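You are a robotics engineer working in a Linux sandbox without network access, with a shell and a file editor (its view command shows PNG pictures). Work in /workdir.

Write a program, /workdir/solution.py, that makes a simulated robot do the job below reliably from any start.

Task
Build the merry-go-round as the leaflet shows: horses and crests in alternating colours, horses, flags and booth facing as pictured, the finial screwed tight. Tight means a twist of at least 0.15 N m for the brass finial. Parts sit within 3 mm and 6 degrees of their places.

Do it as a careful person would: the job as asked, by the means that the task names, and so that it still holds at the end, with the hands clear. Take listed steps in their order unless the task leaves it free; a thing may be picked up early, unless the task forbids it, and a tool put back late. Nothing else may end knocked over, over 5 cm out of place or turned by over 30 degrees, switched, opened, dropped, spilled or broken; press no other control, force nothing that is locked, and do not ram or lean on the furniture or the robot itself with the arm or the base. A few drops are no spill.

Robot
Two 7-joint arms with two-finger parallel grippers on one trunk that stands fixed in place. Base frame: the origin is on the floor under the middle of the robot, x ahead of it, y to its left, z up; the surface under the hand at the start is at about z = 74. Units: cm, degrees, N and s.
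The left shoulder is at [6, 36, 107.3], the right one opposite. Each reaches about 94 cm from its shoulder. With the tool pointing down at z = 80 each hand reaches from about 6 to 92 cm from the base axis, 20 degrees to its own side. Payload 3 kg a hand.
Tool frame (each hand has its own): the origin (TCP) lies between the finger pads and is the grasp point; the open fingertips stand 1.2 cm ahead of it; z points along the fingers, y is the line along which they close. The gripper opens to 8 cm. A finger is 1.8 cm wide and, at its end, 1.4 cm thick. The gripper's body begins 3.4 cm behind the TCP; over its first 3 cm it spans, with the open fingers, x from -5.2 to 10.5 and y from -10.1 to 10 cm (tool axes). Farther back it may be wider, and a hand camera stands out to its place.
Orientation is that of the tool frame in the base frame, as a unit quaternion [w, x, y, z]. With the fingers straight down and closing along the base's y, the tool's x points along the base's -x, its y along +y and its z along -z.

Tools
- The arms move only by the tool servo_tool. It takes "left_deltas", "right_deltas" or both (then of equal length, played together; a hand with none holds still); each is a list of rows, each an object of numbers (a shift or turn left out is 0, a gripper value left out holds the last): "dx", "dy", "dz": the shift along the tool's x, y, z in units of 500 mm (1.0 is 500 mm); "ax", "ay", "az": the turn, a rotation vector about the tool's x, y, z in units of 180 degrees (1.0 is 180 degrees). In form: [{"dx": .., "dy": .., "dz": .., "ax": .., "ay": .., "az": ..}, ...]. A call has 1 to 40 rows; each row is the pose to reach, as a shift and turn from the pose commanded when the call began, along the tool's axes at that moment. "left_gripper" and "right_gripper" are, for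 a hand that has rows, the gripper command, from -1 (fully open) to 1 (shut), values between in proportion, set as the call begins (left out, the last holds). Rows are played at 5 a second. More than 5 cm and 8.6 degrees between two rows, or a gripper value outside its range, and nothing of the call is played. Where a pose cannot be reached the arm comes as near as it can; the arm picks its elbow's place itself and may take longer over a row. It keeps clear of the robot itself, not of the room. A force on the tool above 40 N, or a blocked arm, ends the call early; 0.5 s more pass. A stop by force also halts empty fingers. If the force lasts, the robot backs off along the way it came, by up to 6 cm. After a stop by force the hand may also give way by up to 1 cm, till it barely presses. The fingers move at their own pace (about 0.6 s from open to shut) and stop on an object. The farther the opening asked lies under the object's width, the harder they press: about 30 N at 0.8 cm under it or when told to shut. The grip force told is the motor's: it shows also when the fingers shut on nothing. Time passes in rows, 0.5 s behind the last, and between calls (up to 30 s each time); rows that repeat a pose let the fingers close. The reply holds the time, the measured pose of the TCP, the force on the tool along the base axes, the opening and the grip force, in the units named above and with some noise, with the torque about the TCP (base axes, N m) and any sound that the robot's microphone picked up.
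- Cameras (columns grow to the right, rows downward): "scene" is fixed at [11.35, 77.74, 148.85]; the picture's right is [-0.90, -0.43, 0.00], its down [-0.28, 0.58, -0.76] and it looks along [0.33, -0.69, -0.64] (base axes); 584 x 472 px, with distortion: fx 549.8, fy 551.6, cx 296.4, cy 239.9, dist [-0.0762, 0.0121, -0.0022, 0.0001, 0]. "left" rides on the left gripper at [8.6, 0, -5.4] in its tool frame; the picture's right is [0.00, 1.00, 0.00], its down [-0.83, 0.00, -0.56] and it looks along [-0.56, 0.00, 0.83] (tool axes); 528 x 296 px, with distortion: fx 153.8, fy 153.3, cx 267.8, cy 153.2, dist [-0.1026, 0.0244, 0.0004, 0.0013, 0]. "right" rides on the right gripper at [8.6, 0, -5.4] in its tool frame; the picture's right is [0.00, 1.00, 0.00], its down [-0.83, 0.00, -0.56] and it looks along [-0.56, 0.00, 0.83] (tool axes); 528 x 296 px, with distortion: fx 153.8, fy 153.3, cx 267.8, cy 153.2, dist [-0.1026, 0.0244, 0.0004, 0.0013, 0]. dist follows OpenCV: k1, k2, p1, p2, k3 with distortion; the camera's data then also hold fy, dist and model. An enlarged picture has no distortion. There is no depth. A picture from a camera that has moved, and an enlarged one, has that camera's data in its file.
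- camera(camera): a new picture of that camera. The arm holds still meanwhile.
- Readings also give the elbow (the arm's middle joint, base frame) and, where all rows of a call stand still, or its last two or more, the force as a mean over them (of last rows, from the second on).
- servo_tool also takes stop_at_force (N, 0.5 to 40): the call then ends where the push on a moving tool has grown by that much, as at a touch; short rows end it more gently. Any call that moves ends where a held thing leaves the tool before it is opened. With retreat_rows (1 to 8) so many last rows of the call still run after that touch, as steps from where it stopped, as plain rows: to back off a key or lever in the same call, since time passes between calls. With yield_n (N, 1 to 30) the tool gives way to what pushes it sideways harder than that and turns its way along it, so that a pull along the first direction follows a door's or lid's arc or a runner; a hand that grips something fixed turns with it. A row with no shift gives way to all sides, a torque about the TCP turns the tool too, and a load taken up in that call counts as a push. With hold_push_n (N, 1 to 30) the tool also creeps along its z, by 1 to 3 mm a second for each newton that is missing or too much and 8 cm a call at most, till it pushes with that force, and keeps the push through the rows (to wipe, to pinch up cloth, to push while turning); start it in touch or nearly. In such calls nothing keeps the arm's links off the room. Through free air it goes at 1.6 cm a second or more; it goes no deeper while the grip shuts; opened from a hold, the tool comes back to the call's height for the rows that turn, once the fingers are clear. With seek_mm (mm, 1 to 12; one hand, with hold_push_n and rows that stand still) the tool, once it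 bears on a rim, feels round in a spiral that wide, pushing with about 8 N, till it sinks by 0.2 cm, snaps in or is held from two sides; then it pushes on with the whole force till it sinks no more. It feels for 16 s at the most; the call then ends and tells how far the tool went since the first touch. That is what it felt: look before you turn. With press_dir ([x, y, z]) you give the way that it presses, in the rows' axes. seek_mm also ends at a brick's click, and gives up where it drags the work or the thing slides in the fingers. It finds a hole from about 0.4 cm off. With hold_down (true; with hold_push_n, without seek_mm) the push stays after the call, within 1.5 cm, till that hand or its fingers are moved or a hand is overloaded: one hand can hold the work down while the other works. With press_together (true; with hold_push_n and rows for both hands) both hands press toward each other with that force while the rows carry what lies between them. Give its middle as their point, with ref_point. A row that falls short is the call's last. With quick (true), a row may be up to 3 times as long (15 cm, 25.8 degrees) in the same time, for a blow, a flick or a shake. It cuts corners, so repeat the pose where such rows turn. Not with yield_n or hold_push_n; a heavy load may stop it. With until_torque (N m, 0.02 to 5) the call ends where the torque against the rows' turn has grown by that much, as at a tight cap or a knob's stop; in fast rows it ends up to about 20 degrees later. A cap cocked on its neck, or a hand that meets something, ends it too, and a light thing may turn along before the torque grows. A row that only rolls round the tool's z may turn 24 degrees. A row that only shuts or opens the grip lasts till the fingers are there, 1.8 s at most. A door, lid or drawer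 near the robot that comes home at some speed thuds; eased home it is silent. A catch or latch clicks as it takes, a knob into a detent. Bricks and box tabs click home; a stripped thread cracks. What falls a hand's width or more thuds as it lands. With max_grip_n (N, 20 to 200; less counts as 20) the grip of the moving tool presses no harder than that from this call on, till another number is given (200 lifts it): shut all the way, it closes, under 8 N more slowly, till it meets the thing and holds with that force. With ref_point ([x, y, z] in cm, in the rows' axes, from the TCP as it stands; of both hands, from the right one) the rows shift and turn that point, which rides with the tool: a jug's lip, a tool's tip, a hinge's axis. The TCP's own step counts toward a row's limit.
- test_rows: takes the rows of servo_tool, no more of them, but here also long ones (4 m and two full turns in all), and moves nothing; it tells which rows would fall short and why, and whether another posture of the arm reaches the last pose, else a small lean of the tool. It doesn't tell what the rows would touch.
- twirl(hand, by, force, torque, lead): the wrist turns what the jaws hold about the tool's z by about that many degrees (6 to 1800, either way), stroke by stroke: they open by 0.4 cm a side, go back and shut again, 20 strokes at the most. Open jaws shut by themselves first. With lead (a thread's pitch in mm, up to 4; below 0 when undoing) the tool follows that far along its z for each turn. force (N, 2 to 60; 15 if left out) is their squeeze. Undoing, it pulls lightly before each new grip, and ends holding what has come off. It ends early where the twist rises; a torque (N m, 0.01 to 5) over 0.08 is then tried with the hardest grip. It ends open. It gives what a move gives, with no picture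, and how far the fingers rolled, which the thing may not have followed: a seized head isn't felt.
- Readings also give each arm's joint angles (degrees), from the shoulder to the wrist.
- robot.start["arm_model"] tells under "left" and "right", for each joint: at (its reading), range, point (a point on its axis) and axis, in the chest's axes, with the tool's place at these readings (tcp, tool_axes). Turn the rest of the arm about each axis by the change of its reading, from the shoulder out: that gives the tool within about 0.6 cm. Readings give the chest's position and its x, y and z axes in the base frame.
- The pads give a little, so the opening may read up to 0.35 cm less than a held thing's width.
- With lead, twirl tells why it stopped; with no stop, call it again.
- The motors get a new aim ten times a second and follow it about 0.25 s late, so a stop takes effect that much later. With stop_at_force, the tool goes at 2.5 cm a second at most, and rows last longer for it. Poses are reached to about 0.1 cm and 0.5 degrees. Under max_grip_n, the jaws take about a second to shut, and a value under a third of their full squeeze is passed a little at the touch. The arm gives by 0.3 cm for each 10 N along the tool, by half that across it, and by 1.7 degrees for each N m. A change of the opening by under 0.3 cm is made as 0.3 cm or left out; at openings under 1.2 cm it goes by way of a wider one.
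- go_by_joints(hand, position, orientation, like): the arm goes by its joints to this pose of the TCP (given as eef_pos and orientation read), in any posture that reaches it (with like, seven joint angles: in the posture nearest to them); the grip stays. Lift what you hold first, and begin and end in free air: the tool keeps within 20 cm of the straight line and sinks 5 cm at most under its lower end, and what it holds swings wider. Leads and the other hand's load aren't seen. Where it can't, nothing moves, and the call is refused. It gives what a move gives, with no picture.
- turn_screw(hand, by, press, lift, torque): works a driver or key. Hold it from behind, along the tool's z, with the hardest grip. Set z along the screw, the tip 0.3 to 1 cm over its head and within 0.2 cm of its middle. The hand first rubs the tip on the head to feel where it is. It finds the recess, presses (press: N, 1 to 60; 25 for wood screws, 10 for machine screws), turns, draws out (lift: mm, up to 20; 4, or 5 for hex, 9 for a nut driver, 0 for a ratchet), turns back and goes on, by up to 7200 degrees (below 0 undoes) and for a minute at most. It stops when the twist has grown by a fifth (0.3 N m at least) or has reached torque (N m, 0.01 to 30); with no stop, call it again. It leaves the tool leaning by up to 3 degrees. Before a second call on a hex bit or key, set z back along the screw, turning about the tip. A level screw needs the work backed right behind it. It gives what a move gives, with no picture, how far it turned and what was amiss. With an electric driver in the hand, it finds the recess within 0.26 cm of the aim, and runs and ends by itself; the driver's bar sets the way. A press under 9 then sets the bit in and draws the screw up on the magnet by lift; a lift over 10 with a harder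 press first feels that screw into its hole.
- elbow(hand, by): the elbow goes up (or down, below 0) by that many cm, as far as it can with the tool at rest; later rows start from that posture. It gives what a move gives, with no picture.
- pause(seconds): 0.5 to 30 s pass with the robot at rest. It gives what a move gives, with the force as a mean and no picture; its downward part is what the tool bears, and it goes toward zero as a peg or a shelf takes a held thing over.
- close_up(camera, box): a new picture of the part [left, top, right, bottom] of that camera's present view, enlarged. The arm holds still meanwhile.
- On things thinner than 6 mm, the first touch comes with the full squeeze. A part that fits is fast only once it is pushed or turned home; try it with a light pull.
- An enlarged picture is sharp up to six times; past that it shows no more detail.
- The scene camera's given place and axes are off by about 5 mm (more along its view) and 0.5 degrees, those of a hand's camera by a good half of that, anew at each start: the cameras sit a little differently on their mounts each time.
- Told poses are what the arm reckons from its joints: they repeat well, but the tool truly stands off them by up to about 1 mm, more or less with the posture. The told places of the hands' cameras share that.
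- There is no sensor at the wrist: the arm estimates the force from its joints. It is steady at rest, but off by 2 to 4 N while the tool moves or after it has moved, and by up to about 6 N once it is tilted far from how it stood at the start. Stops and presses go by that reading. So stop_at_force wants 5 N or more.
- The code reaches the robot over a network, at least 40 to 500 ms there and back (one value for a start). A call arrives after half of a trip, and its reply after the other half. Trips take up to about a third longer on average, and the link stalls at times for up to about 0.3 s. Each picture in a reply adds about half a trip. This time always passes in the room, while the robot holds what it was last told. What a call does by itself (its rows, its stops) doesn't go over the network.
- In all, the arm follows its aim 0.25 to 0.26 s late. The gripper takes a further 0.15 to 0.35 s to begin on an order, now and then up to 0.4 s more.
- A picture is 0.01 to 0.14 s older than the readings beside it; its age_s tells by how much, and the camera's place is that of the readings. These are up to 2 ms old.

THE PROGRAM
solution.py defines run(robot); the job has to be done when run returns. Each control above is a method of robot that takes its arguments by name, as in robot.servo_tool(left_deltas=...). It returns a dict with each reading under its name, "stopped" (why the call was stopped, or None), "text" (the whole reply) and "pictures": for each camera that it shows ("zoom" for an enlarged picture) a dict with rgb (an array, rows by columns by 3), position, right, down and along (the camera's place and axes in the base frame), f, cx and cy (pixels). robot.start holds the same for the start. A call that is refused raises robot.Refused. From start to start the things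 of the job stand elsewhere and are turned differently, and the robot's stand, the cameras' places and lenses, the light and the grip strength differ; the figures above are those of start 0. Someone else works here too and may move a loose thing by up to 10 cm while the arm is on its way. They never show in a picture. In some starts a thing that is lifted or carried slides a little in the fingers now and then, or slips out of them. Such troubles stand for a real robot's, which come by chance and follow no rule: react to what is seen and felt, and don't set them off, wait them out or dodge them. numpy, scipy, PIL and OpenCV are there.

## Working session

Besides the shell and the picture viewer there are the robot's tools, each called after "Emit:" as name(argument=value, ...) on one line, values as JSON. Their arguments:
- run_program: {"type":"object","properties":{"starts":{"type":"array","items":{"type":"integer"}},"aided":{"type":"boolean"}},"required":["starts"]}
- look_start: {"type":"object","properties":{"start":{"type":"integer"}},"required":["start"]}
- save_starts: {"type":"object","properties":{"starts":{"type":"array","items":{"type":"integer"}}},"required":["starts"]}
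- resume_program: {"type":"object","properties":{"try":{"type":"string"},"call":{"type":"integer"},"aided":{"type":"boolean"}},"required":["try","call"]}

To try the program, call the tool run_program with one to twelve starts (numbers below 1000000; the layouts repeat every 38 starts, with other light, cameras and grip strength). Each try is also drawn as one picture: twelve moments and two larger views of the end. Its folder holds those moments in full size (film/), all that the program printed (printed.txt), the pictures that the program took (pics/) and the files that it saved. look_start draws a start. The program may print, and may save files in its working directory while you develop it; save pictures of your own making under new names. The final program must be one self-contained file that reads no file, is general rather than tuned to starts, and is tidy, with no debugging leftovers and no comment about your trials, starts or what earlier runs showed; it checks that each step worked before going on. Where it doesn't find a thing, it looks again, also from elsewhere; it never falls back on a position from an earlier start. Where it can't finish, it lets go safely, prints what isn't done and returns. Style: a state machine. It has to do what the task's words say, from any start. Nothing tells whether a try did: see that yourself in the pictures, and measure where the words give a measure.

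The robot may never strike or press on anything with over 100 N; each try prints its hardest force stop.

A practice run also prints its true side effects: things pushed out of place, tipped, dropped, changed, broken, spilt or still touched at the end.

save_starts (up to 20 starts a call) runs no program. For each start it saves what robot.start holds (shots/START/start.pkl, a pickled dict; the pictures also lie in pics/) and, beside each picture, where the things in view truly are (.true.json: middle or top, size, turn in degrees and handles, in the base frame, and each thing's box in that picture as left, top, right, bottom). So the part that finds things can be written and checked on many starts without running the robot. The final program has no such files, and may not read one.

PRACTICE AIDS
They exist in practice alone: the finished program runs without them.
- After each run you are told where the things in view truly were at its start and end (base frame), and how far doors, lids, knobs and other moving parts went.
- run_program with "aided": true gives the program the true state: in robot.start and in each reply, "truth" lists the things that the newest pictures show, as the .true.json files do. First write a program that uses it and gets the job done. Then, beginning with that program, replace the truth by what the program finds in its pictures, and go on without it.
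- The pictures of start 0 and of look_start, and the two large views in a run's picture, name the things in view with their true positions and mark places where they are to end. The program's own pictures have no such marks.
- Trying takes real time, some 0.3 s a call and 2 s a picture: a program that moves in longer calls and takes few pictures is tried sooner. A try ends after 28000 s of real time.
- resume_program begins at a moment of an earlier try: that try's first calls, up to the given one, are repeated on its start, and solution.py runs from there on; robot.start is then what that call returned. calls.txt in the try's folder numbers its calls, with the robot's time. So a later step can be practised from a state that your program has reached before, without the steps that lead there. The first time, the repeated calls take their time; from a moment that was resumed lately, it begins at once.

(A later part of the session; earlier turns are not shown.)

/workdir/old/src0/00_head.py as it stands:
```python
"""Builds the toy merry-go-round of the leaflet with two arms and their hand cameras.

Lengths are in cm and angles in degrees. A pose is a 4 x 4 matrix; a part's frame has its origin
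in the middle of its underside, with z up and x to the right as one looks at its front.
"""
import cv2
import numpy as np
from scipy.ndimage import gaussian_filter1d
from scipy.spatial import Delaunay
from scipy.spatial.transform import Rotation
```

```bash
cd /workdir && ls && ls src dev old data && wc -l src/*.py && cat src/00_head.py src/10_geo.py
```

```text
data
dev
old
pics
runs
shots
solution.py
src
start0
data:
d7.pkl
d8.pkl
plinth_cam.pkl
plinth_final.pkl
plinth_tcp.pkl

dev:
c1.py
e1.py
e2.py
e3.py
e4.py
e5.py
lib.py
m1.py
m10.py
m11.py
m12.py
m13.py
m14.py
m15.py
m2.py
m3.py
m4.py
m5.py
m6.py
m7.py
m8.py
m9.py
mont.py
pre.py
show.py
xp.py

old:
lib0.py
src0

src:
00_head.py
10_geo.py
15_parts.py
20_fit.py
30_arm.py
   19 src/00_head.py
  221 src/10_geo.py
  180 src/15_parts.py
  262 src/20_fit.py
  186 src/30_arm.py
  868 total
"""Builds the toy merry-go-round of the leaflet with two arms and their hand cameras.

Every part has a small model. Parts are found by colour, and their poses are measured by fitting
the models' edges to enlarged pictures: before each grasp, in the hand over the seat, and again
once let go. A state machine takes the parts to their seats in the leaflet's order.

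Lengths are in cm and angles in degrees. A pose is a 4 x 4 matrix. A part's frame has its origin
in the middle of its underside, with z up and x to the right as one looks at its front.
"""
from dataclasses import dataclass, field
from enum import Enum, auto
from functools import cached_property
from itertools import product

import cv2
import numpy as np
from scipy.ndimage import gaussian_filter1d
from scipy.spatial import Delaunay, cKDTree
from scipy.spatial.transform import Rotation


# ---------------------------------------------------------------- poses

def shift(x=0.0, y=0.0, z=0.0):
    pose = np.eye(4)
    pose[:3, 3] = x, y, z
    return pose


def turn(x=0.0, y=0.0, z=0.0):
    """The turn by a rotation vector in degrees."""
    pose = np.eye(4)
    pose[:3, :3] = cv2.Rodrigues(np.radians([x, y, z], dtype=float))[0]
    return pose


def twist(six):
    return shift(*six[:3]) @ turn(*six[3:])


def untwist(pose):
    return np.r_[pose[:3, 3], Rotation.from_matrix(pose[:3, :3]).as_rotvec(degrees=True)]


def inv(pose):
    return np.linalg.inv(pose)


def carry(pose, points):
    return np.asarray(points, float) @ pose[:3, :3].T + pose[:3, 3]


def standing(x, y, z, yaw=0.0):
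    return shift(x, y, z) @ turn(z=yaw)


def raised(pose, by):
    return shift(z=by) @ pose


def yaw_of(pose):
    return float(np.degrees(np.arctan2(pose[1, 0], pose[0, 0])))


def tilt_of(pose):
    return float(np.degrees(np.arccos(np.clip(pose[2, 2], -1, 1))))


def apart(pose, other):
    """The distance and the angle between two poses."""
    step = untwist(inv(pose) @ other)
    return norm(step[:3]), norm(step[3:])


def near(pose, other, distance, angle):
    return bool(np.all(np.array(apart(pose, other)) <= (distance, angle)))


def wrap(angle, period=360.0):
    return (angle + period / 2) % period - period / 2


def norm(vector):
    return float(np.linalg.norm(vector))


def unit(vectors):
    return vectors / np.maximum(np.linalg.norm(vectors, axis=-1, keepdims=True), 1e-12)


def grid(*axes):
    return np.stack(np.meshgrid(*axes, indexing="ij"), -1).reshape(-1, len(axes)).astype(float)


# ---------------------------------------------------------------- shapes

# Hues as log(red / green), log(blue / green).
PAINTS = {
    "red": [(0.55, 0.05), (1.0, 0.05)], "orange": [(0.5, -0.85)], "brown": [(0.42, -0.42)],
    "yellow": [(0.14, -0.65), (0.2, -1.05)], "green": [(-0.27, -0.45)], "teal": [(-0.6, -0.02)],
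    "blue": [(-0.38, 0.4)], "grey": [(-0.02, 0.0)], "wood": [(0.11, -0.23)],
}
PAINT = {name: number for number, name in enumerate(PAINTS)}


class Shape:
    """Triangles that hide what is behind them, and the edges and dabs of paint that may show.

    An edge has two ends, the normals of the two faces at it, and a weight for the case that both
    faces are seen; on the outline of the shape it always counts in full.
    """

    def __init__(self, triangles=(), ends=(), normals=(), crease=(), dabs=(), paints=()):
        self.triangles = np.reshape(triangles, (-1, 3, 3)).astype(float)
        self.ends = np.reshape(ends, (-1, 2, 3)).astype(float)
        self.normals = np.reshape(normals, (-1, 2, 3)).astype(float)
        self.crease = np.array(crease, float)
        self.dabs = np.reshape(dabs, (-1, 3)).astype(float)
        self.paints = np.array(paints, int)

    def __add__(self, other):
        return joined([self, other])

    def at(self, pose):
        return Shape(carry(pose, self.triangles), carry(pose, self.ends),
                     self.normals @ pose[:3, :3].T, self.crease, carry(pose, self.dabs), self.paints)

    @cached_property
    def skin(self):
        """Points all over the surface, about half a centimetre apart."""
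        points = [np.zeros((0, 3))]
        for a, b, c in self.triangles:
            count = int(max(norm(b - a), norm(c - a), norm(c - b)) / 0.3) + 1
            shares = grid(*[np.linspace(0, 1, count + 1)] * 2)
            points.append(a + shares[shares.sum(1) < 1.001] @ np.array([b - a, c - a]))
        points = np.concatenate(points)
        points = points[np.argsort(-np.linalg.norm(points - points.mean(0), axis=1))]
        return points[np.unique(np.floor(points / 0.45 + 0.3), axis=0, return_index=True)[1]]

    @cached_property
    def middle(self):
        corners = self.triangles.reshape(-1, 3)
        return (corners.min(0) + corners.max(0)) / 2

    @cached_property
    def radius(self):
        return float(np.linalg.norm(self.triangles - self.middle, axis=2).max())


def joined(shapes):
    shapes = [Shape(), *shapes]
    return Shape(*(np.concatenate([getattr(shape, key) for shape in shapes])
                   for key in ("triangles", "ends", "normals", "crease", "dabs", "paints")))


def sixfold(shape):
    return joined(shape.at(turn(z=60 * k)) for k in range(6))


def ring(radius, count=48, start=0.0):
    angles = np.radians(start + np.arange(count) * 360 / count)
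    return radius * np.c_[np.cos(angles), np.sin(angles)]


def hexagon(across_flats):
    """With corners on the y axis."""
    return ring(across_flats / np.sqrt(3), 6, 30)


def rectangle(x0, x1, y0, y1):
    return np.array([[x0, y0], [x1, y0], [x1, y1], [x0, y1]], float)


def centred(width, depth):
    return rectangle(-width / 2, width / 2, -depth / 2, depth / 2)


def mirrored(right_half):
    return [*right_half, *((-x, z) for x, z in reversed(right_half) if x)]


def filled(outline, z):
    corners = outline[Delaunay(outline, qhull_options="QJ").simplices]
    contour = outline.astype(np.float32)
    corners = corners[[cv2.pointPolygonTest(contour, tuple(c.mean(0)), False) > 0 for c in corners]]
    return np.concatenate([corners, np.full((len(corners), 3, 1), z)], axis=2)


def loft(*levels, crease=1.0):
    """A body through anticlockwise outlines at rising heights, given as (outline, z)."""
    rings = np.array([np.c_[outline, np.full(len(outline), z)] for outline, z in levels])
    after = np.roll(rings, -1, axis=1)
    sides = unit(np.cross(after[1:] - rings[:-1], rings[1:] - after[:-1]))
    up = np.broadcast_to([0.0, 0.0, 1.0], rings[:1].shape)
    bands = np.concatenate([-up, sides, up])
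    ends = np.concatenate([np.stack([rings, after], 2), np.stack([rings[:-1], rings[1:]], 2)])
    normals = np.concatenate([np.stack([bands[:-1], bands[1:]], 2),
                              np.stack([np.roll(sides, 1, axis=1), sides], 2)]).reshape(-1, 2, 3)
    triangles = [np.stack([rings[:-1], after[:-1], after[1:]], 2).reshape(-1, 3, 3),
                 np.stack([rings[:-1], after[1:], rings[1:]], 2).reshape(-1, 3, 3),
                 filled(*levels[0]), filled(*levels[-1])]
    sharp = (normals[:, 0] * normals[:, 1]).sum(1) < 0.85
    return Shape(np.concatenate(triangles), ends, normals, sharp * crease)


def prism(outline, z0, z1, crease=1.0):
    return loft((outline, z0), (outline, z1), crease=crease)


def lathe(*profile, count=32, crease=1.0):
    return loft(*((ring(radius, count), z) for radius, z in profile), crease=crease)


def line(outline, z=0.0, closed=True):
    """A line drawn on a face that looks up."""
    points = np.c_[outline, np.full(len(outline), z)]
    ends = np.stack([points, np.roll(points, -1, axis=0)], 1)[:None if closed else -1]
    return Shape((), ends, np.broadcast_to([0.0, 0.0, 1.0], ends.shape), np.ones(len(ends)))


def dabs(paint, places, z=0.0):
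    return Shape(dabs=np.c_[places, np.full(len(places), z)], paints=[PAINT[paint]] * len(places))


def cut_out(outline, thickness, face):
    """A flat upright piece with an outline in x and z, painted alike on both faces."""
    front = face.at(shift(z=thickness / 2))
    body = prism(np.array(outline, float), -thickness / 2, thickness / 2)
    return (body + front + front.at(np.diag([1.0, 1.0, -1.0, 1.0]))).at(turn(x=90))


def socket(length, width, height, wall=0.32, bevel=0.125):
    """Four walls round an opening of that length and width, bevelled on the inside."""
    def wall_piece(span, inner):
        section = np.array([[inner, 0], [inner + wall, 0], [inner + wall, height],
                            [inner + bevel, height], [inner, height - bevel]])
        return prism(section, -span / 2, span / 2, crease=0.5).at(turn(x=90))

    side, end = wall_piece(length + 2 * wall, width / 2), wall_piece(width, length / 2)
    return side.at(turn(z=90)) + side.at(turn(z=-90)) + end + end.at(turn(z=180))
```

```bash
cd /workdir && cat src/15_parts.py src/20_fit.py
```

```text
# ---------------------------------------------------------------- the parts

def pointing_down(x, y, z, yaw=0.0, lean=0.0):
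    """The tool at a point, its camera towards -x at yaw 0; a lean lowers the camera."""
    return standing(x, y, z, yaw) @ turn(y=180 - lean)


@dataclass
class Grip:
    """The tool's pose in a part's frame. A loose grip serves only to stand the part up."""
    pose: np.ndarray
    width: float
    cost: float
    loose: bool


def grips(point, width, yaws, leans=(0,), backs=(0.0,), loose=False):
    """Grips with the pads' middle at a point, or drawn back from it to keep off the table."""
    return [Grip(pointing_down(*point, yaw, lean) @ shift(z=-0.4 - back), width,
                 abs(lean) / 40 + 2 * back, loose) for yaw, lean, back in product(yaws, leans, backs)]


@dataclass(eq=False)
class Kind:
    """What is known of a sort of thing before it is seen."""
    name: str
    shape: Shape
    key: tuple                   # a paint, the middle of a patch of it, and that patch's radius
    period: float = 360.0        # the turn after which it looks the same
    grips: list = field(default_factory=list)
    entry: float = 0.0           # how far above its seat it comes free
    holder: Shape = None
    falls: tuple = ()            # the ways it lies when it has fallen over

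    def rests(self):
        """Its poses at rest on a level top, the upright one first."""
        poses = [np.eye(4), *self.falls]
        return [raised(pose, -carry(pose, self.shape.triangles)[..., 2].min()) for pose in poses]

    def alike(self, pose):
        return [pose @ turn(z=angle) for angle in np.arange(0, 360, self.period)]


def plinth_shape():
    peg = loft((hexagon(2.0), 2.2), (hexagon(2.0), 5.6), (hexagon(1.7), 5.8), crease=0.4)
    sockets = [socket(2.64, 2.04, 1.0).at(BOOTH_SEAT)] + [socket(2.54, 0.44, 1.0).at(s) for s in FLAG_SEATS]
    lawn = [p for p in grid(np.linspace(-7, 7, 6), np.linspace(-7.5, 6.5, 6)) if norm(p) > 5]
    return (prism(rectangle(-8.48, 8.48, -11.48, 8.07), 0, 1.6, crease=0.5) + peg + joined(sockets)
            + lathe((4.2, 1.6), (4.2, 2.2), count=48) + dabs("wood", ring(3.2, 12), 2.2)
            + dabs("green", lawn + [(-2.8, -10.5), (-2.8, -9)], 1.6))


def disc_shape(radius, thickness, hub_radius, height, hole, paint, socket_shape):
    return (lathe((radius, 0), (radius, thickness), count=72) + sixfold(socket_shape)
            + lathe((hub_radius, thickness), (hub_radius, height)) + line(hexagon(hole), height)
            + dabs(paint, ring(hub_radius - 0.3, 12), height)
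            + dabs(paint, ring(hub_radius, 12), (thickness + height) / 2)
            + dabs("wood", np.r_[ring(3.5, 6), ring(radius - 1, 6)], thickness))


def canopy_shape():
    slope = shift(5.8, 0, 0.4) @ turn(y=25.5)
    seam = line([(0, 0), (-4.85, 0)], closed=False).at(slope)
    stripe = dabs("red", [(-0.8, 0), (-2.5, 0)]).at(turn(z=15) @ slope)
    return (lathe((5.8, 0), (5.8, 0.4), (1.4, 2.5), (1.4, 3.5), count=48) + line(ring(0.36, 12), 3.5)
            + sixfold(seam + seam.at(turn(z=30)) + stripe) + dabs("red", ring(0.9, 6), 3.5)
            + sixfold(dabs("grey", [(-0.8, 0), (-2.5, 0)]).at(turn(z=45) @ slope)))


def column_shape():
    head = loft((hexagon(1.6), 6.4), (hexagon(1.6), 7.7), (hexagon(1.25), 7.9), crease=0.6)
    bands = [lathe((1.71, z - 0.18), (1.71, z + 0.18)) for z in (2.0, 3.9, 5.8)]
    return (lathe((1.7, 0), (1.7, 6.4)) + head + joined(bands)
            + lathe((0.3, 7.9), (0.3, 11.0), (0.18, 11.1), count=12, crease=0)
            + joined(dabs("yellow", ring(1.7, 12), z) for z in (1.0, 2.95, 4.85))
            + dabs("yellow", ring(1.35, 6), 6.4) + dabs("red", ring(1.71, 12), 3.9))


def horse_shape(coat):
    outline = [
        (-0.45, 0), (0.45, 0), (0.6, 0.15), (0.6, 0.96), (0.3, 0.96), (0.3, 2.88), (0.97, 3.03),
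        (1.75, 2.8), (1.63, 2.1), (1.94, 2.05), (2.07, 3.05), (1.42, 3.3), (1.48, 3.66),
        (1.79, 4.51), (2.21, 4.31), (2.43, 4.6), (1.58, 5.6), (1.48, 5.27), (1.34, 5.29),
        (0.87, 4.21), (0.3, 4.34), (0.3, 7.8), (-0.3, 7.8), (-0.3, 4.34), (-0.8, 4.25),
        (-1.38, 3.93), (-1.39, 4.01), (-1.95, 4.01), (-2.29, 3.23), (-2.09, 2.85), (-1.51, 3.51),
        (-1.38, 3.25), (-1.67, 2.35), (-2.29, 1.79), (-2.07, 1.55), (-1.35, 2.08), (-0.72, 2.96),
        (-0.3, 2.89), (-0.3, 0.96), (-0.6, 0.96), (-0.6, 0.15)]
    hide = [(-1.0, 3.7), (-1.1, 3.2), (-1.3, 2.6), (-0.6, 3.25), (0, 3.1), (0.6, 3.25), (1.0, 3.5),
            (1.1, 3.9), (1.4, 4.4), (1.6, 4.8)]
    return cut_out(outline, 0.6, dabs(coat, hide) + dabs("red", [(-0.45, 3.9), (0, 3.6), (0.45, 3.9)])
                   + dabs("yellow", [(0, z) for z in (2.1, 4.1, 5.0, 6.0, 7.0)]))


def crest_shape(paint):
    outline = mirrored([(0.85, 0), (1.0, 0.15), (1.0, 0.75), (3.2, 0.75), (3.2, 1.85), (3.07, 2.2),
                        (2.8, 2.42), (2.4, 2.5), (2.0, 2.42), (1.72, 2.25), (1.45, 2.67),
                        (1.03, 2.96), (0.55, 3.14), (0, 3.2)])
    oval = line(ring(1, 16) * (0.9, 0.76) + (0, 2.0)) + line([(-3.2, 0.96), (3.2, 0.96)], closed=False)
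    ground = mirrored([(2.9, 1.2), (2.2, 1.2), (1.3, 1.17), (2.4, 2.1), (1.3, 2.2), (0.9, 2.7)])
    return cut_out(outline, 0.4, oval + dabs(paint, ground) + dabs("grey", [(-0.3, 2), (0.3, 2)]))


def flag_shape():
    outline = [(-1.1, 0), (1.1, 0), (1.22, 0.15), (1.22, 0.94), (-0.4, 0.94), (-0.4, 5.2), (2.1, 6.1),
               (-0.4, 7.0), (-0.4, 7.2), (-0.9, 7.2), (-0.9, 0.94), (-1.22, 0.94), (-1.22, 0.15)]
    return cut_out(outline, 0.4, line([(-0.4, 5.2), (-0.4, 7.0)], closed=False)
                   + dabs("orange", [(0, 5.7), (0, 6.1), (0, 6.5), (0.6, 6.1), (1.2, 6.1)])
                   + dabs("yellow", [(-0.65, z) for z in (2, 3.5, 5, 6.5)]))


def booth_shape():
    walls = loft((centred(2.37, 1.77), 0), (centred(2.6, 2.0), 0.12), (centred(2.6, 2.0), 3.8))
    roof = loft((centred(3.0, 2.4), 3.8), (centred(1.2, 0.02), 4.8), crease=0.6)
    window = line(rectangle(-0.8, 0.8, 1.87, 2.97), 1) + dabs("blue", grid((-0.4, 0, 0.4), (2.2, 2.6)), 1)
    paint = [(x, y) for x, y in grid((-1.3, -0.7, 0.7, 1.3), (-1, -0.5, 0.5, 1)) if (abs(x) == 1.3) != (abs(y) == 1)]
    return (walls + roof + window.at(turn(x=90)) + dabs("grey", paint, 1.0)
            + dabs("red", grid((-1.05, 0, 1.05), (-0.6, 0, 0.6)), 4.3) + dabs("red", centred(2.7, 2.05), 3.97))


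def finial_shape():
    return (lathe((0.9, 0), (0.9, 0.9), count=24) + lathe((1.29, 0.9), (1.29, 1.9), count=24)
            + lathe((1.1, 1.9), (0.89, 2.3), (0.6, 2.53), (0.3, 2.62), count=24, crease=0.5)
            + lathe((0.3, 2.62), (0.3, 2.93), (0.08, 3.32), count=12, crease=0)
            + dabs("yellow", ring(0.9, 6), 0.4) + dabs("yellow", ring(1.29, 8), 1.4)
            + dabs("yellow", ring(0.89, 6), 2.3))


def mat_shape():
    inside, outside = np.linspace(-12, 12, 5), np.linspace(-10, 10, 3)
    return (prism(centred(27.6, 27.5), 0, 0.7, crease=0.3) + dabs("grey", grid(inside, inside), 0.7)
            + dabs("wood", np.r_[grid((-15.5, 15.5), outside), grid(outside, (-15.5, 15.5))]))


def leaflet_shape():
    plan = rectangle(9.4, 15.3, 1.3, 8.0)
    sheet = (prism(rectangle(-21, 21, 0, 29.7), -0.3, 0, crease=0.3) + line(plan)
             + dabs("green", [(12.3, 1.9), (14.6, 2), (-3, 2.4), (-17.5, 21.5), (-13.5, 21)])
             + dabs("grey", grid((-19.5, -10, 4.5, 19), (2, 6, 12))))
    return sheet.at(shift(z=0.7) @ turn(x=60)) + dabs("wood", grid(np.linspace(-18, 18, 7), (-2.5,)))


BOOTH_SEAT = shift(-6.2, -9.3, 1.6)
FLAG_SEATS = shift(0.85, -9.9, 1.6), shift(6.05, -9.9, 1.6)
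HORSE_SOCKET, CREST_SOCKET = socket(1.24, 0.64, 0.9), socket(2.04, 0.44, 0.7)
ALL_ROUND, BY_FLATS, BY_ENDS, BY_FACES = range(0, 360, 15), range(30, 360, 60), (90, 270), (0, 180)
SLANTS = (-65, -60, -55, -50, -45, -40, -35, -30, 25, 30, 35, 40, 45, 50, 55, 60, 65)
FLAT = turn(x=90), turn(x=-90)

PLINTH = Kind("plinth", plinth_shape(), ("green", (0, -1.7, 1.6), 7), entry=1.0,
              grips=grips((0, 0, 4.2), 2.0, BY_FLATS))
PLATFORM = Kind("platform", disc_shape(7.6, 0.6, 1.8, 2.2, 2.04, "red", HORSE_SOCKET.at(shift(0, -5.4, 0.6))),
                ("red", (0, 0, 1.8), 1.5), 60, grips((0, 0, 1.7), 3.6, ALL_ROUND), entry=3.6)
DECK = Kind("upper deck", disc_shape(8.0, 0.5, 1.7, 1.6, 1.64, "yellow", CREST_SOCKET.at(shift(0, -6.8, 0.5))),
            ("yellow", (0, 0, 1.4), 1.5), 60, grips((0, 0, 1.55), 3.4, ALL_ROUND), entry=4.7)
CANOPY = Kind("canopy", canopy_shape(), ("red", (0, 0, 2.5), 3), 60,
              grips((0, 0, 3.4), 2.8, ALL_ROUND), entry=4.2)
COLUMN = Kind("column", column_shape(), ("yellow", (0, 0, 3.5), 1.5), 60,
              grips((0, 0, 7.6), 1.6, BY_FLATS) + grips((0, 0, 5.0), 3.4, ALL_ROUND, (45, 50, 55), loose=True),
              entry=1.4, falls=FLAT[:1])
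HORSES = [Kind(f"{name} horse", horse_shape(coat), ("red", (0, 0, 3.8), 0.4),
               grips=grips((0, 0, 6.85), 0.6, BY_ENDS) + grips((0, 0, 6.9), 0.6, BY_ENDS, SLANTS, (0, 0.7)),
               entry=0.9, holder=HORSE_SOCKET, falls=FLAT)
          for name, coat in (("white", "grey"), ("brown", "brown"))]
CRESTS = [Kind(f"{paint} crest", crest_shape(paint), (paint, (0, 0, 1.8), 1.2), 180,
               grips((0, 0, 2.2), 0.4, BY_FACES) + grips((0, 0, 1.5), 6.4, BY_ENDS, SLANTS, (0.8,), loose=True),
               entry=0.7, holder=CREST_SOCKET, falls=FLAT[:1]) for paint in ("blue", "teal")]
FINIAL = Kind("finial", finial_shape(), ("yellow", (0, 0, 1.5), 1), 15,
              grips((0, 0, 1.45), 2.58, ALL_ROUND) + grips((0, 0, 1.45), 2.58, ALL_ROUND, SLANTS, loose=True),
              entry=0.7, falls=FLAT[:1])
BOOTH = Kind("booth", booth_shape(), ("red", (0, 0, 4.2), 0.8),
             grips=grips((0, 0, 2.3), 2.6, BY_ENDS, (0, *SLANTS), (0, 0.3))
             + grips((0, 0, 2.3), 2.0, BY_FACES, (0, *SLANTS), (0, 0.3)),
             entry=1.0, falls=(turn(x=87), turn(x=-87), turn(y=87), turn(y=-87)))
FLAG = Kind("flag", flag_shape(), ("orange", (0.4, 0, 6.1), 0.5),
            grips=grips((-0.65, 0, 3.5), 0.5, BY_ENDS, SLANTS, (0, 0.4, 0.8)),
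            entry=1.0, holder=socket(2.48, 0.44, 0.9), falls=FLAT)
MAT = Kind("mat", mat_shape(), ("grey", (0, 0, 0.7), 9), 90)
LEAFLET = Kind("leaflet", leaflet_shape(), ("green", (12.3, 1.6, 3.5), 2))


# ---------------------------------------------------------------- pictures

FAINT_EDGE = 0.025


def hues(rgb):
    log = np.log(rgb.astype(np.float32) + 8)
    return log[..., ::2] - log[..., 1:2]


class View:
    """A picture with its lens, the pose of the hand that took it, and the camera's mount."""

    def __init__(self, picture, tool, mount, gap, cast=(0.0, 0.0)):
        self.rgb = np.ascontiguousarray(picture["rgb"])
        self.tool, self.mount, self.gap, self.cast = tool, mount, gap, np.float32(cast)
        self.focal = np.array([picture["f"], picture.get("fy", picture["f"])], float)
        self.centre = np.array([picture["cx"], picture["cy"]], float) - 0.5
        self.dist = np.array(picture.get("dist", np.zeros(5)), float)
        self.size = np.array(self.rgb.shape[1::-1])

    @property
    def camera(self):
        return self.tool @ self.mount

    @cached_property
    def log(self):
        return np.log(cv2.GaussianBlur(self.rgb.astype(np.float32), (0, 0), 0.6) + 20)

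    @cached_property
    def pyramid(self):
        """At halving sizes: two channels for the way that edges run, then one for each paint."""
        smooth = cv2.GaussianBlur(self.log, (0, 0), 0.6)
        grey = smooth.mean(2, keepdims=True)
        smooth = np.concatenate([grey, 1.7 * (smooth - grey)], axis=2)
        gx, gy = (cv2.Sobel(smooth, -1, *order, scale=0.125) for order in ((1, 0), (0, 1)))
        xx, xy, yy = (gx * gx).sum(2), (gx * gy).sum(2), (gy * gy).sum(2)
        edges = np.stack([xx - yy, 2 * xy], -1) / (xx + yy + 2 * FAINT_EDGE ** 2)[..., None]
        hue = hues(cv2.GaussianBlur(self.rgb, (0, 0), 0.7)) - self.cast
        off = np.stack([np.min([((hue - np.float32(h)) ** 2).sum(2) for h in samples], axis=0)
                        for samples in PAINTS.values()], -1)
        likeness = np.exp((off.min(2, keepdims=True) - off) / 0.03)
        levels = [np.concatenate([edges, likeness / likeness.sum(2, keepdims=True)], axis=2)]
        while len(levels) < 6:
            levels.append(cv2.pyrDown(levels[-1]))
        return levels

    def scale(self, point):
        """Pixels for each centimetre at a point."""
        return self.focal[0] / max(norm(carry(inv(self.camera), point)), 1.0)

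    def level(self, point, blur):
        return int(np.clip(np.round(np.log2(max(blur * self.scale(point), 1))), 0, 5))

    def feature(self, level, pixels, channels):
        image = self.pyramid[level]
        column, row = np.moveaxis(np.rint(pixels / 2 ** level).astype(int), -1, 0)
        return image[np.clip(row, 0, len(image) - 1), np.clip(column, 0, image.shape[1] - 1), channels]

    def project(self, points):
        in_camera = carry(inv(self.camera), points)
        flat = in_camera[..., :2] / np.maximum(in_camera[..., 2:], 1e-3)
        if self.dist.any():
            k1, k2, p1, p2, _ = self.dist
            x, y = flat[..., 0], flat[..., 1]
            r2 = np.minimum(x * x + y * y, 6.0)
            gain = 1 + k1 * r2 + k2 * r2 * r2
            flat = np.stack([x * gain + 2 * p1 * x * y + p2 * (r2 + 2 * x * x),
                             y * gain + 2 * p2 * x * y + p1 * (r2 + 2 * y * y)], -1)
        return flat * self.focal + self.centre

    def shows(self, points, triangles, margin=3):
        """Which points are in the picture and not behind one of the triangles."""
        pixels = self.project(points)
        shown = ((pixels >= margin) & (pixels <= self.size - 1 - margin)).all(-1)
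        if shown.any() and len(triangles):
            to_camera = inv(self.camera)
            shown[shown] = ~hidden(carry(to_camera, points[shown]), carry(to_camera, triangles))
        return shown

    def sample(self, pixels):
        return cv2.remap(self.log, pixels.astype(np.float32), None, cv2.INTER_LINEAR,
                         borderMode=cv2.BORDER_REPLICATE)


def hidden(points, triangles):
    """Which points lie behind a triangle, all given in the camera's frame."""
    flat, corners = points[:, :2] / points[:, 2:], triangles[..., :2] / np.maximum(triangles[..., 2:], 1e-3)
    triangles = triangles[((corners.max(1) >= flat.min(0)) & (corners.min(1) <= flat.max(0))).all(1)]
    planes = np.cross(np.roll(triangles, -1, axis=1), np.roll(triangles, -2, axis=1))
    volume = (triangles[:, 0] * planes[:, 0]).sum(1)
    usable = np.abs(volume) > 1e-6
    planes = (planes[usable] / volume[usable, None, None]).astype(np.float32)
    nearer = (points - 0.06 * unit(points)).astype(np.float32)
    u, v, w = (nearer @ planes[:, k].T for k in range(3))
    return ((np.minimum(np.minimum(u, v), w) > -1e-6) & (u + v + w > 1)).any(1)


# ---------------------------------------------------------------- fitting shapes to pictures

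class Sight:
    """What a view shows of a shape at a pose: spots along its edges, and dabs of its paint."""

    STEP = 0.5

    def __init__(self, shape, pose, view, cover, spacing=4.0):
        self.view, self.pose = view, pose
        ends = carry(pose, shape.ends)
        rays = unit(ends.mean(1) - view.camera[:3, 3])
        facing = (shape.normals @ pose[:3, :3].T * rays[:, None]).sum(2) < 0
        weight = np.where(facing.all(1), shape.crease, facing.any(1))
        length = np.linalg.norm(np.diff(view.project(ends), axis=1)[:, 0], axis=1)
        counts = ((weight > 0) & (length > 0.7)) * np.clip(np.round(length / spacing), 1, 150).astype(int)
        edge = np.repeat(np.arange(len(counts)), counts)
        share = (np.arange(len(edge)) - np.repeat(np.cumsum(counts) - counts, counts) + 0.5) / counts[edge]
        along = ends[edge, 1] - ends[edge, 0]
        points = np.concatenate([ends[edge, 0] + share[:, None] * along, carry(pose, shape.dabs)])
        shown = view.shows(points, np.concatenate([carry(pose, shape.triangles), cover]))
        on_edge, on_dab = shown[:len(edge)], shown[len(edge):]
        self.spots, self.dabs = points[:len(edge)][on_edge], points[len(edge):][on_dab]
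        self.weight = (weight[edge] * np.minimum(length[edge] / counts[edge] / spacing, 1))[on_edge]
        self.paints = shape.paints[on_dab]
        self.pixels = view.project(self.spots)
        self.along = unit(view.project(self.spots + 0.01 * unit(along[on_edge])) - self.pixels)
        self.across = self.along[:, ::-1] * (-1, 1)

    def moves(self, points, poses):
        """How the points' pixels change as the shape takes each of these poses."""
        local = carry(inv(self.pose), points)
        return np.array([self.view.project(carry(pose, local)) for pose in poses]) - self.view.project(points)

    def match(self, nudged, steps, blur):
        """Sums of edge and paint likeness for steps in the parameters that nudge the pose so."""
        view, count = self.view, len(self.spots)
        points = np.concatenate([self.spots, self.dabs])
        if not len(points):
            return np.zeros((2, len(steps)))
        pixels = view.project(points) + np.tensordot(steps, self.moves(points, nudged) / NUDGE, 1)
        level = view.level(points.mean(0), blur)
        x, y = self.across.T
        edges = (view.feature(level, pixels[:, :count], 0) @ (self.weight * (x * x - y * y))
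                 + view.feature(level, pixels[:, :count], 1) @ (self.weight * 2 * x * y))
        paint = view.feature(max(level - 1, 0), pixels[:, count:], 2 + self.paints).sum(1)
        return np.array([edges * max(1, 2 ** level / 2.5), paint])

    def scan(self, reach):
        """Measures how strong an edge runs at each offset across the spots."""
        self.offsets = np.arange(-reach - 3, reach + 3.01, self.STEP)
        across = self.pixels[:, None] + self.offsets[:, None] * self.across[:, None]
        profile = sum(self.view.sample(across + side * self.along[:, None]) for side in (-1.5, 0, 1.5)) / 3
        slope = gaussian_filter1d(profile, 1.0, axis=1, order=1, mode="nearest") / self.STEP
        grey = slope.mean(2, keepdims=True)
        self.strength = np.sqrt(grey[..., 0] ** 2 + 3 * ((slope - grey) ** 2).sum(2))

    def nearest_edges(self, expected, width):
        """For each spot the offset of a clear edge near the expected one, and its clearness."""
        strength = self.strength
        peak = np.zeros(strength.shape, bool)
        peak[:, 1:-1] = (strength[:, 1:-1] > strength[:, :-2]) & (strength[:, 1:-1] >= strength[:, 2:])
        clear = peak * strength ** 2 / (strength ** 2 + FAINT_EDGE ** 2)
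        merit = clear * np.sqrt(strength) / (1 + ((self.offsets - expected[:, None]) / width) ** 2)
        rows, best = np.arange(len(peak)), np.clip(merit.argmax(1), 1, peak.shape[1] - 2)
        low, top, high = (strength[rows, best + k] for k in (-1, 0, 1))
        between = np.clip(0.5 * (low - high) / np.minimum(low - 2 * top + high, -1e-9), -0.5, 0.5)
        return self.offsets[best] + self.STEP * between, clear[rows, best]


NUDGE = 1e-3
RANDOM = np.random.default_rng(0)


@dataclass
class Fit:
    """Parameters that put a shape on its picture, with the shares of edges and paint that agree."""
    values: np.ndarray
    edges: float = 0.0
    paint: float = 0.0
    support: float = 0.0
    pose: np.ndarray = None

    @property
    def merit(self):
        return (self.edges + 0.5 * self.paint) * self.support / (self.support + 10)


class Problem:
    """Shapes seen in views, as (shape, view, cover), whose poses follow from some parameters."""

    def __init__(self, sightings, poses_for, spread):
        self.sightings, self.poses_for, self.spread = sightings, poses_for, np.array(spread, float)

    def sights(self, values, spacing):
        """Each sight, with its poses for a small change of each parameter."""
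        nudged = zip(*(self.poses_for(values + NUDGE * step) for step in np.eye(len(values))))
        return [(Sight(shape, pose, view, cover, spacing), poses)
                for (shape, view, cover), pose, poses in zip(self.sightings, self.poses_for(values), nudged)]

    def best_step(self, values, steps, blur, penalty=0.0):
        sights = self.sights(values, 6.0)
        edges, paint = sum(sight.match(nudged, steps, blur) for sight, nudged in sights)
        scores = (edges / (sum(sight.weight.sum() for sight, _ in sights) + 15)
                  + 0.6 * paint / (sum(len(sight.dabs) for sight, _ in sights) + 3) - penalty)
        return values + steps[scores.argmax()], float(scores.max())

    def search(self, values, spread):
        """Narrows down on the best match by ever smaller random steps."""
        shape, view, _ = self.sightings[0]
        scale = view.scale(carry(self.poses_for(values)[0], shape.middle))
        spread = np.array(spread, float)
        while True:
            blur = 0.4 * norm(spread * np.repeat([1, np.radians(shape.radius) / 2], 3))
            steps = RANDOM.normal(size=(500, 6)) * spread * (np.arange(500) > 0)[:, None]
            values, _ = self.best_step(values, steps, blur, 0.003 * (((values + steps) / self.spread) ** 2).sum(1))
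            spread *= 0.5
            if blur * scale < 2:
                return values

    def adjust(self, values, reaches=(4, 2.5, 2)):
        """Draws the spots onto the edges near them by robust least squares."""
        for reach in reaches:
            sights = [(sight, nudged) for sight, nudged in self.sights(values, 4.0) if len(sight.spots)]
            if not sights:
                return Fit(values)
            slopes = np.concatenate([(s.moves(s.spots, nudged) * s.across).sum(2).T / NUDGE for s, nudged in sights])
            sights = [sight for sight, _ in sights]
            weight = np.concatenate([sight.weight for sight in sights])
            cuts = np.cumsum([len(sight.spots) for sight in sights])[:-1]
            for sight in sights:
                sight.scan(reach)
            step = np.zeros(len(values))
            for width in reach / 2 * np.linspace(1, 0.5, 5):
                expected = slopes @ step
                offset, clear = np.concatenate(
                    [s.nearest_edges(e, width) for s, e in zip(sights, np.split(expected, cuts))], axis=1)
                trust = 0.5 * weight * clear / (1 + ((offset - expected) / (0.6 * width)) ** 2) ** 2
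                step = np.linalg.solve(slopes.T @ (slopes * trust[:, None]) + np.diag(self.spread ** -2),
                                       slopes.T @ (trust * offset) - values / self.spread ** 2)
            values = values + step
        agreeing = (weight * clear * (np.abs(offset - slopes @ step) < 1)).sum()
        paint = np.concatenate([s.view.feature(0, s.view.project(s.dabs), 2 + s.paints) for s in sights])
        return Fit(values, agreeing / weight.sum(), paint.sum() / max(len(paint), 1), weight.sum())


def posing(shape, pose, views, covers, spread, frame=None):
    """The problem of one shape's pose, which may be off by a spread in the axes of a frame."""
    frame = shift(*carry(pose, shape.middle)) if frame is None else frame
    local = inv(frame) @ pose
    return Problem([(shape, view, cover) for view, cover in zip(views, covers)],
                   lambda values: [frame @ twist(values) @ local] * len(views), spread)


def fit(shape, pose, views, covers, spread, frame=None, tries=2):
    """The best fit from the given pose and from searches round it."""
    problem, start = posing(shape, pose, views, covers, spread, frame), np.zeros(6)
    fits = [problem.adjust(start)]
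    while len(fits) <= tries and (len(fits) == 1 or max(f.edges for f in fits) < 0.7):
        fits.append(problem.adjust(problem.search(start, problem.spread)))
    best = max(fits, key=lambda found: found.merit)
    best.pose = problem.poses_for(best.values)[0]
    return best
```

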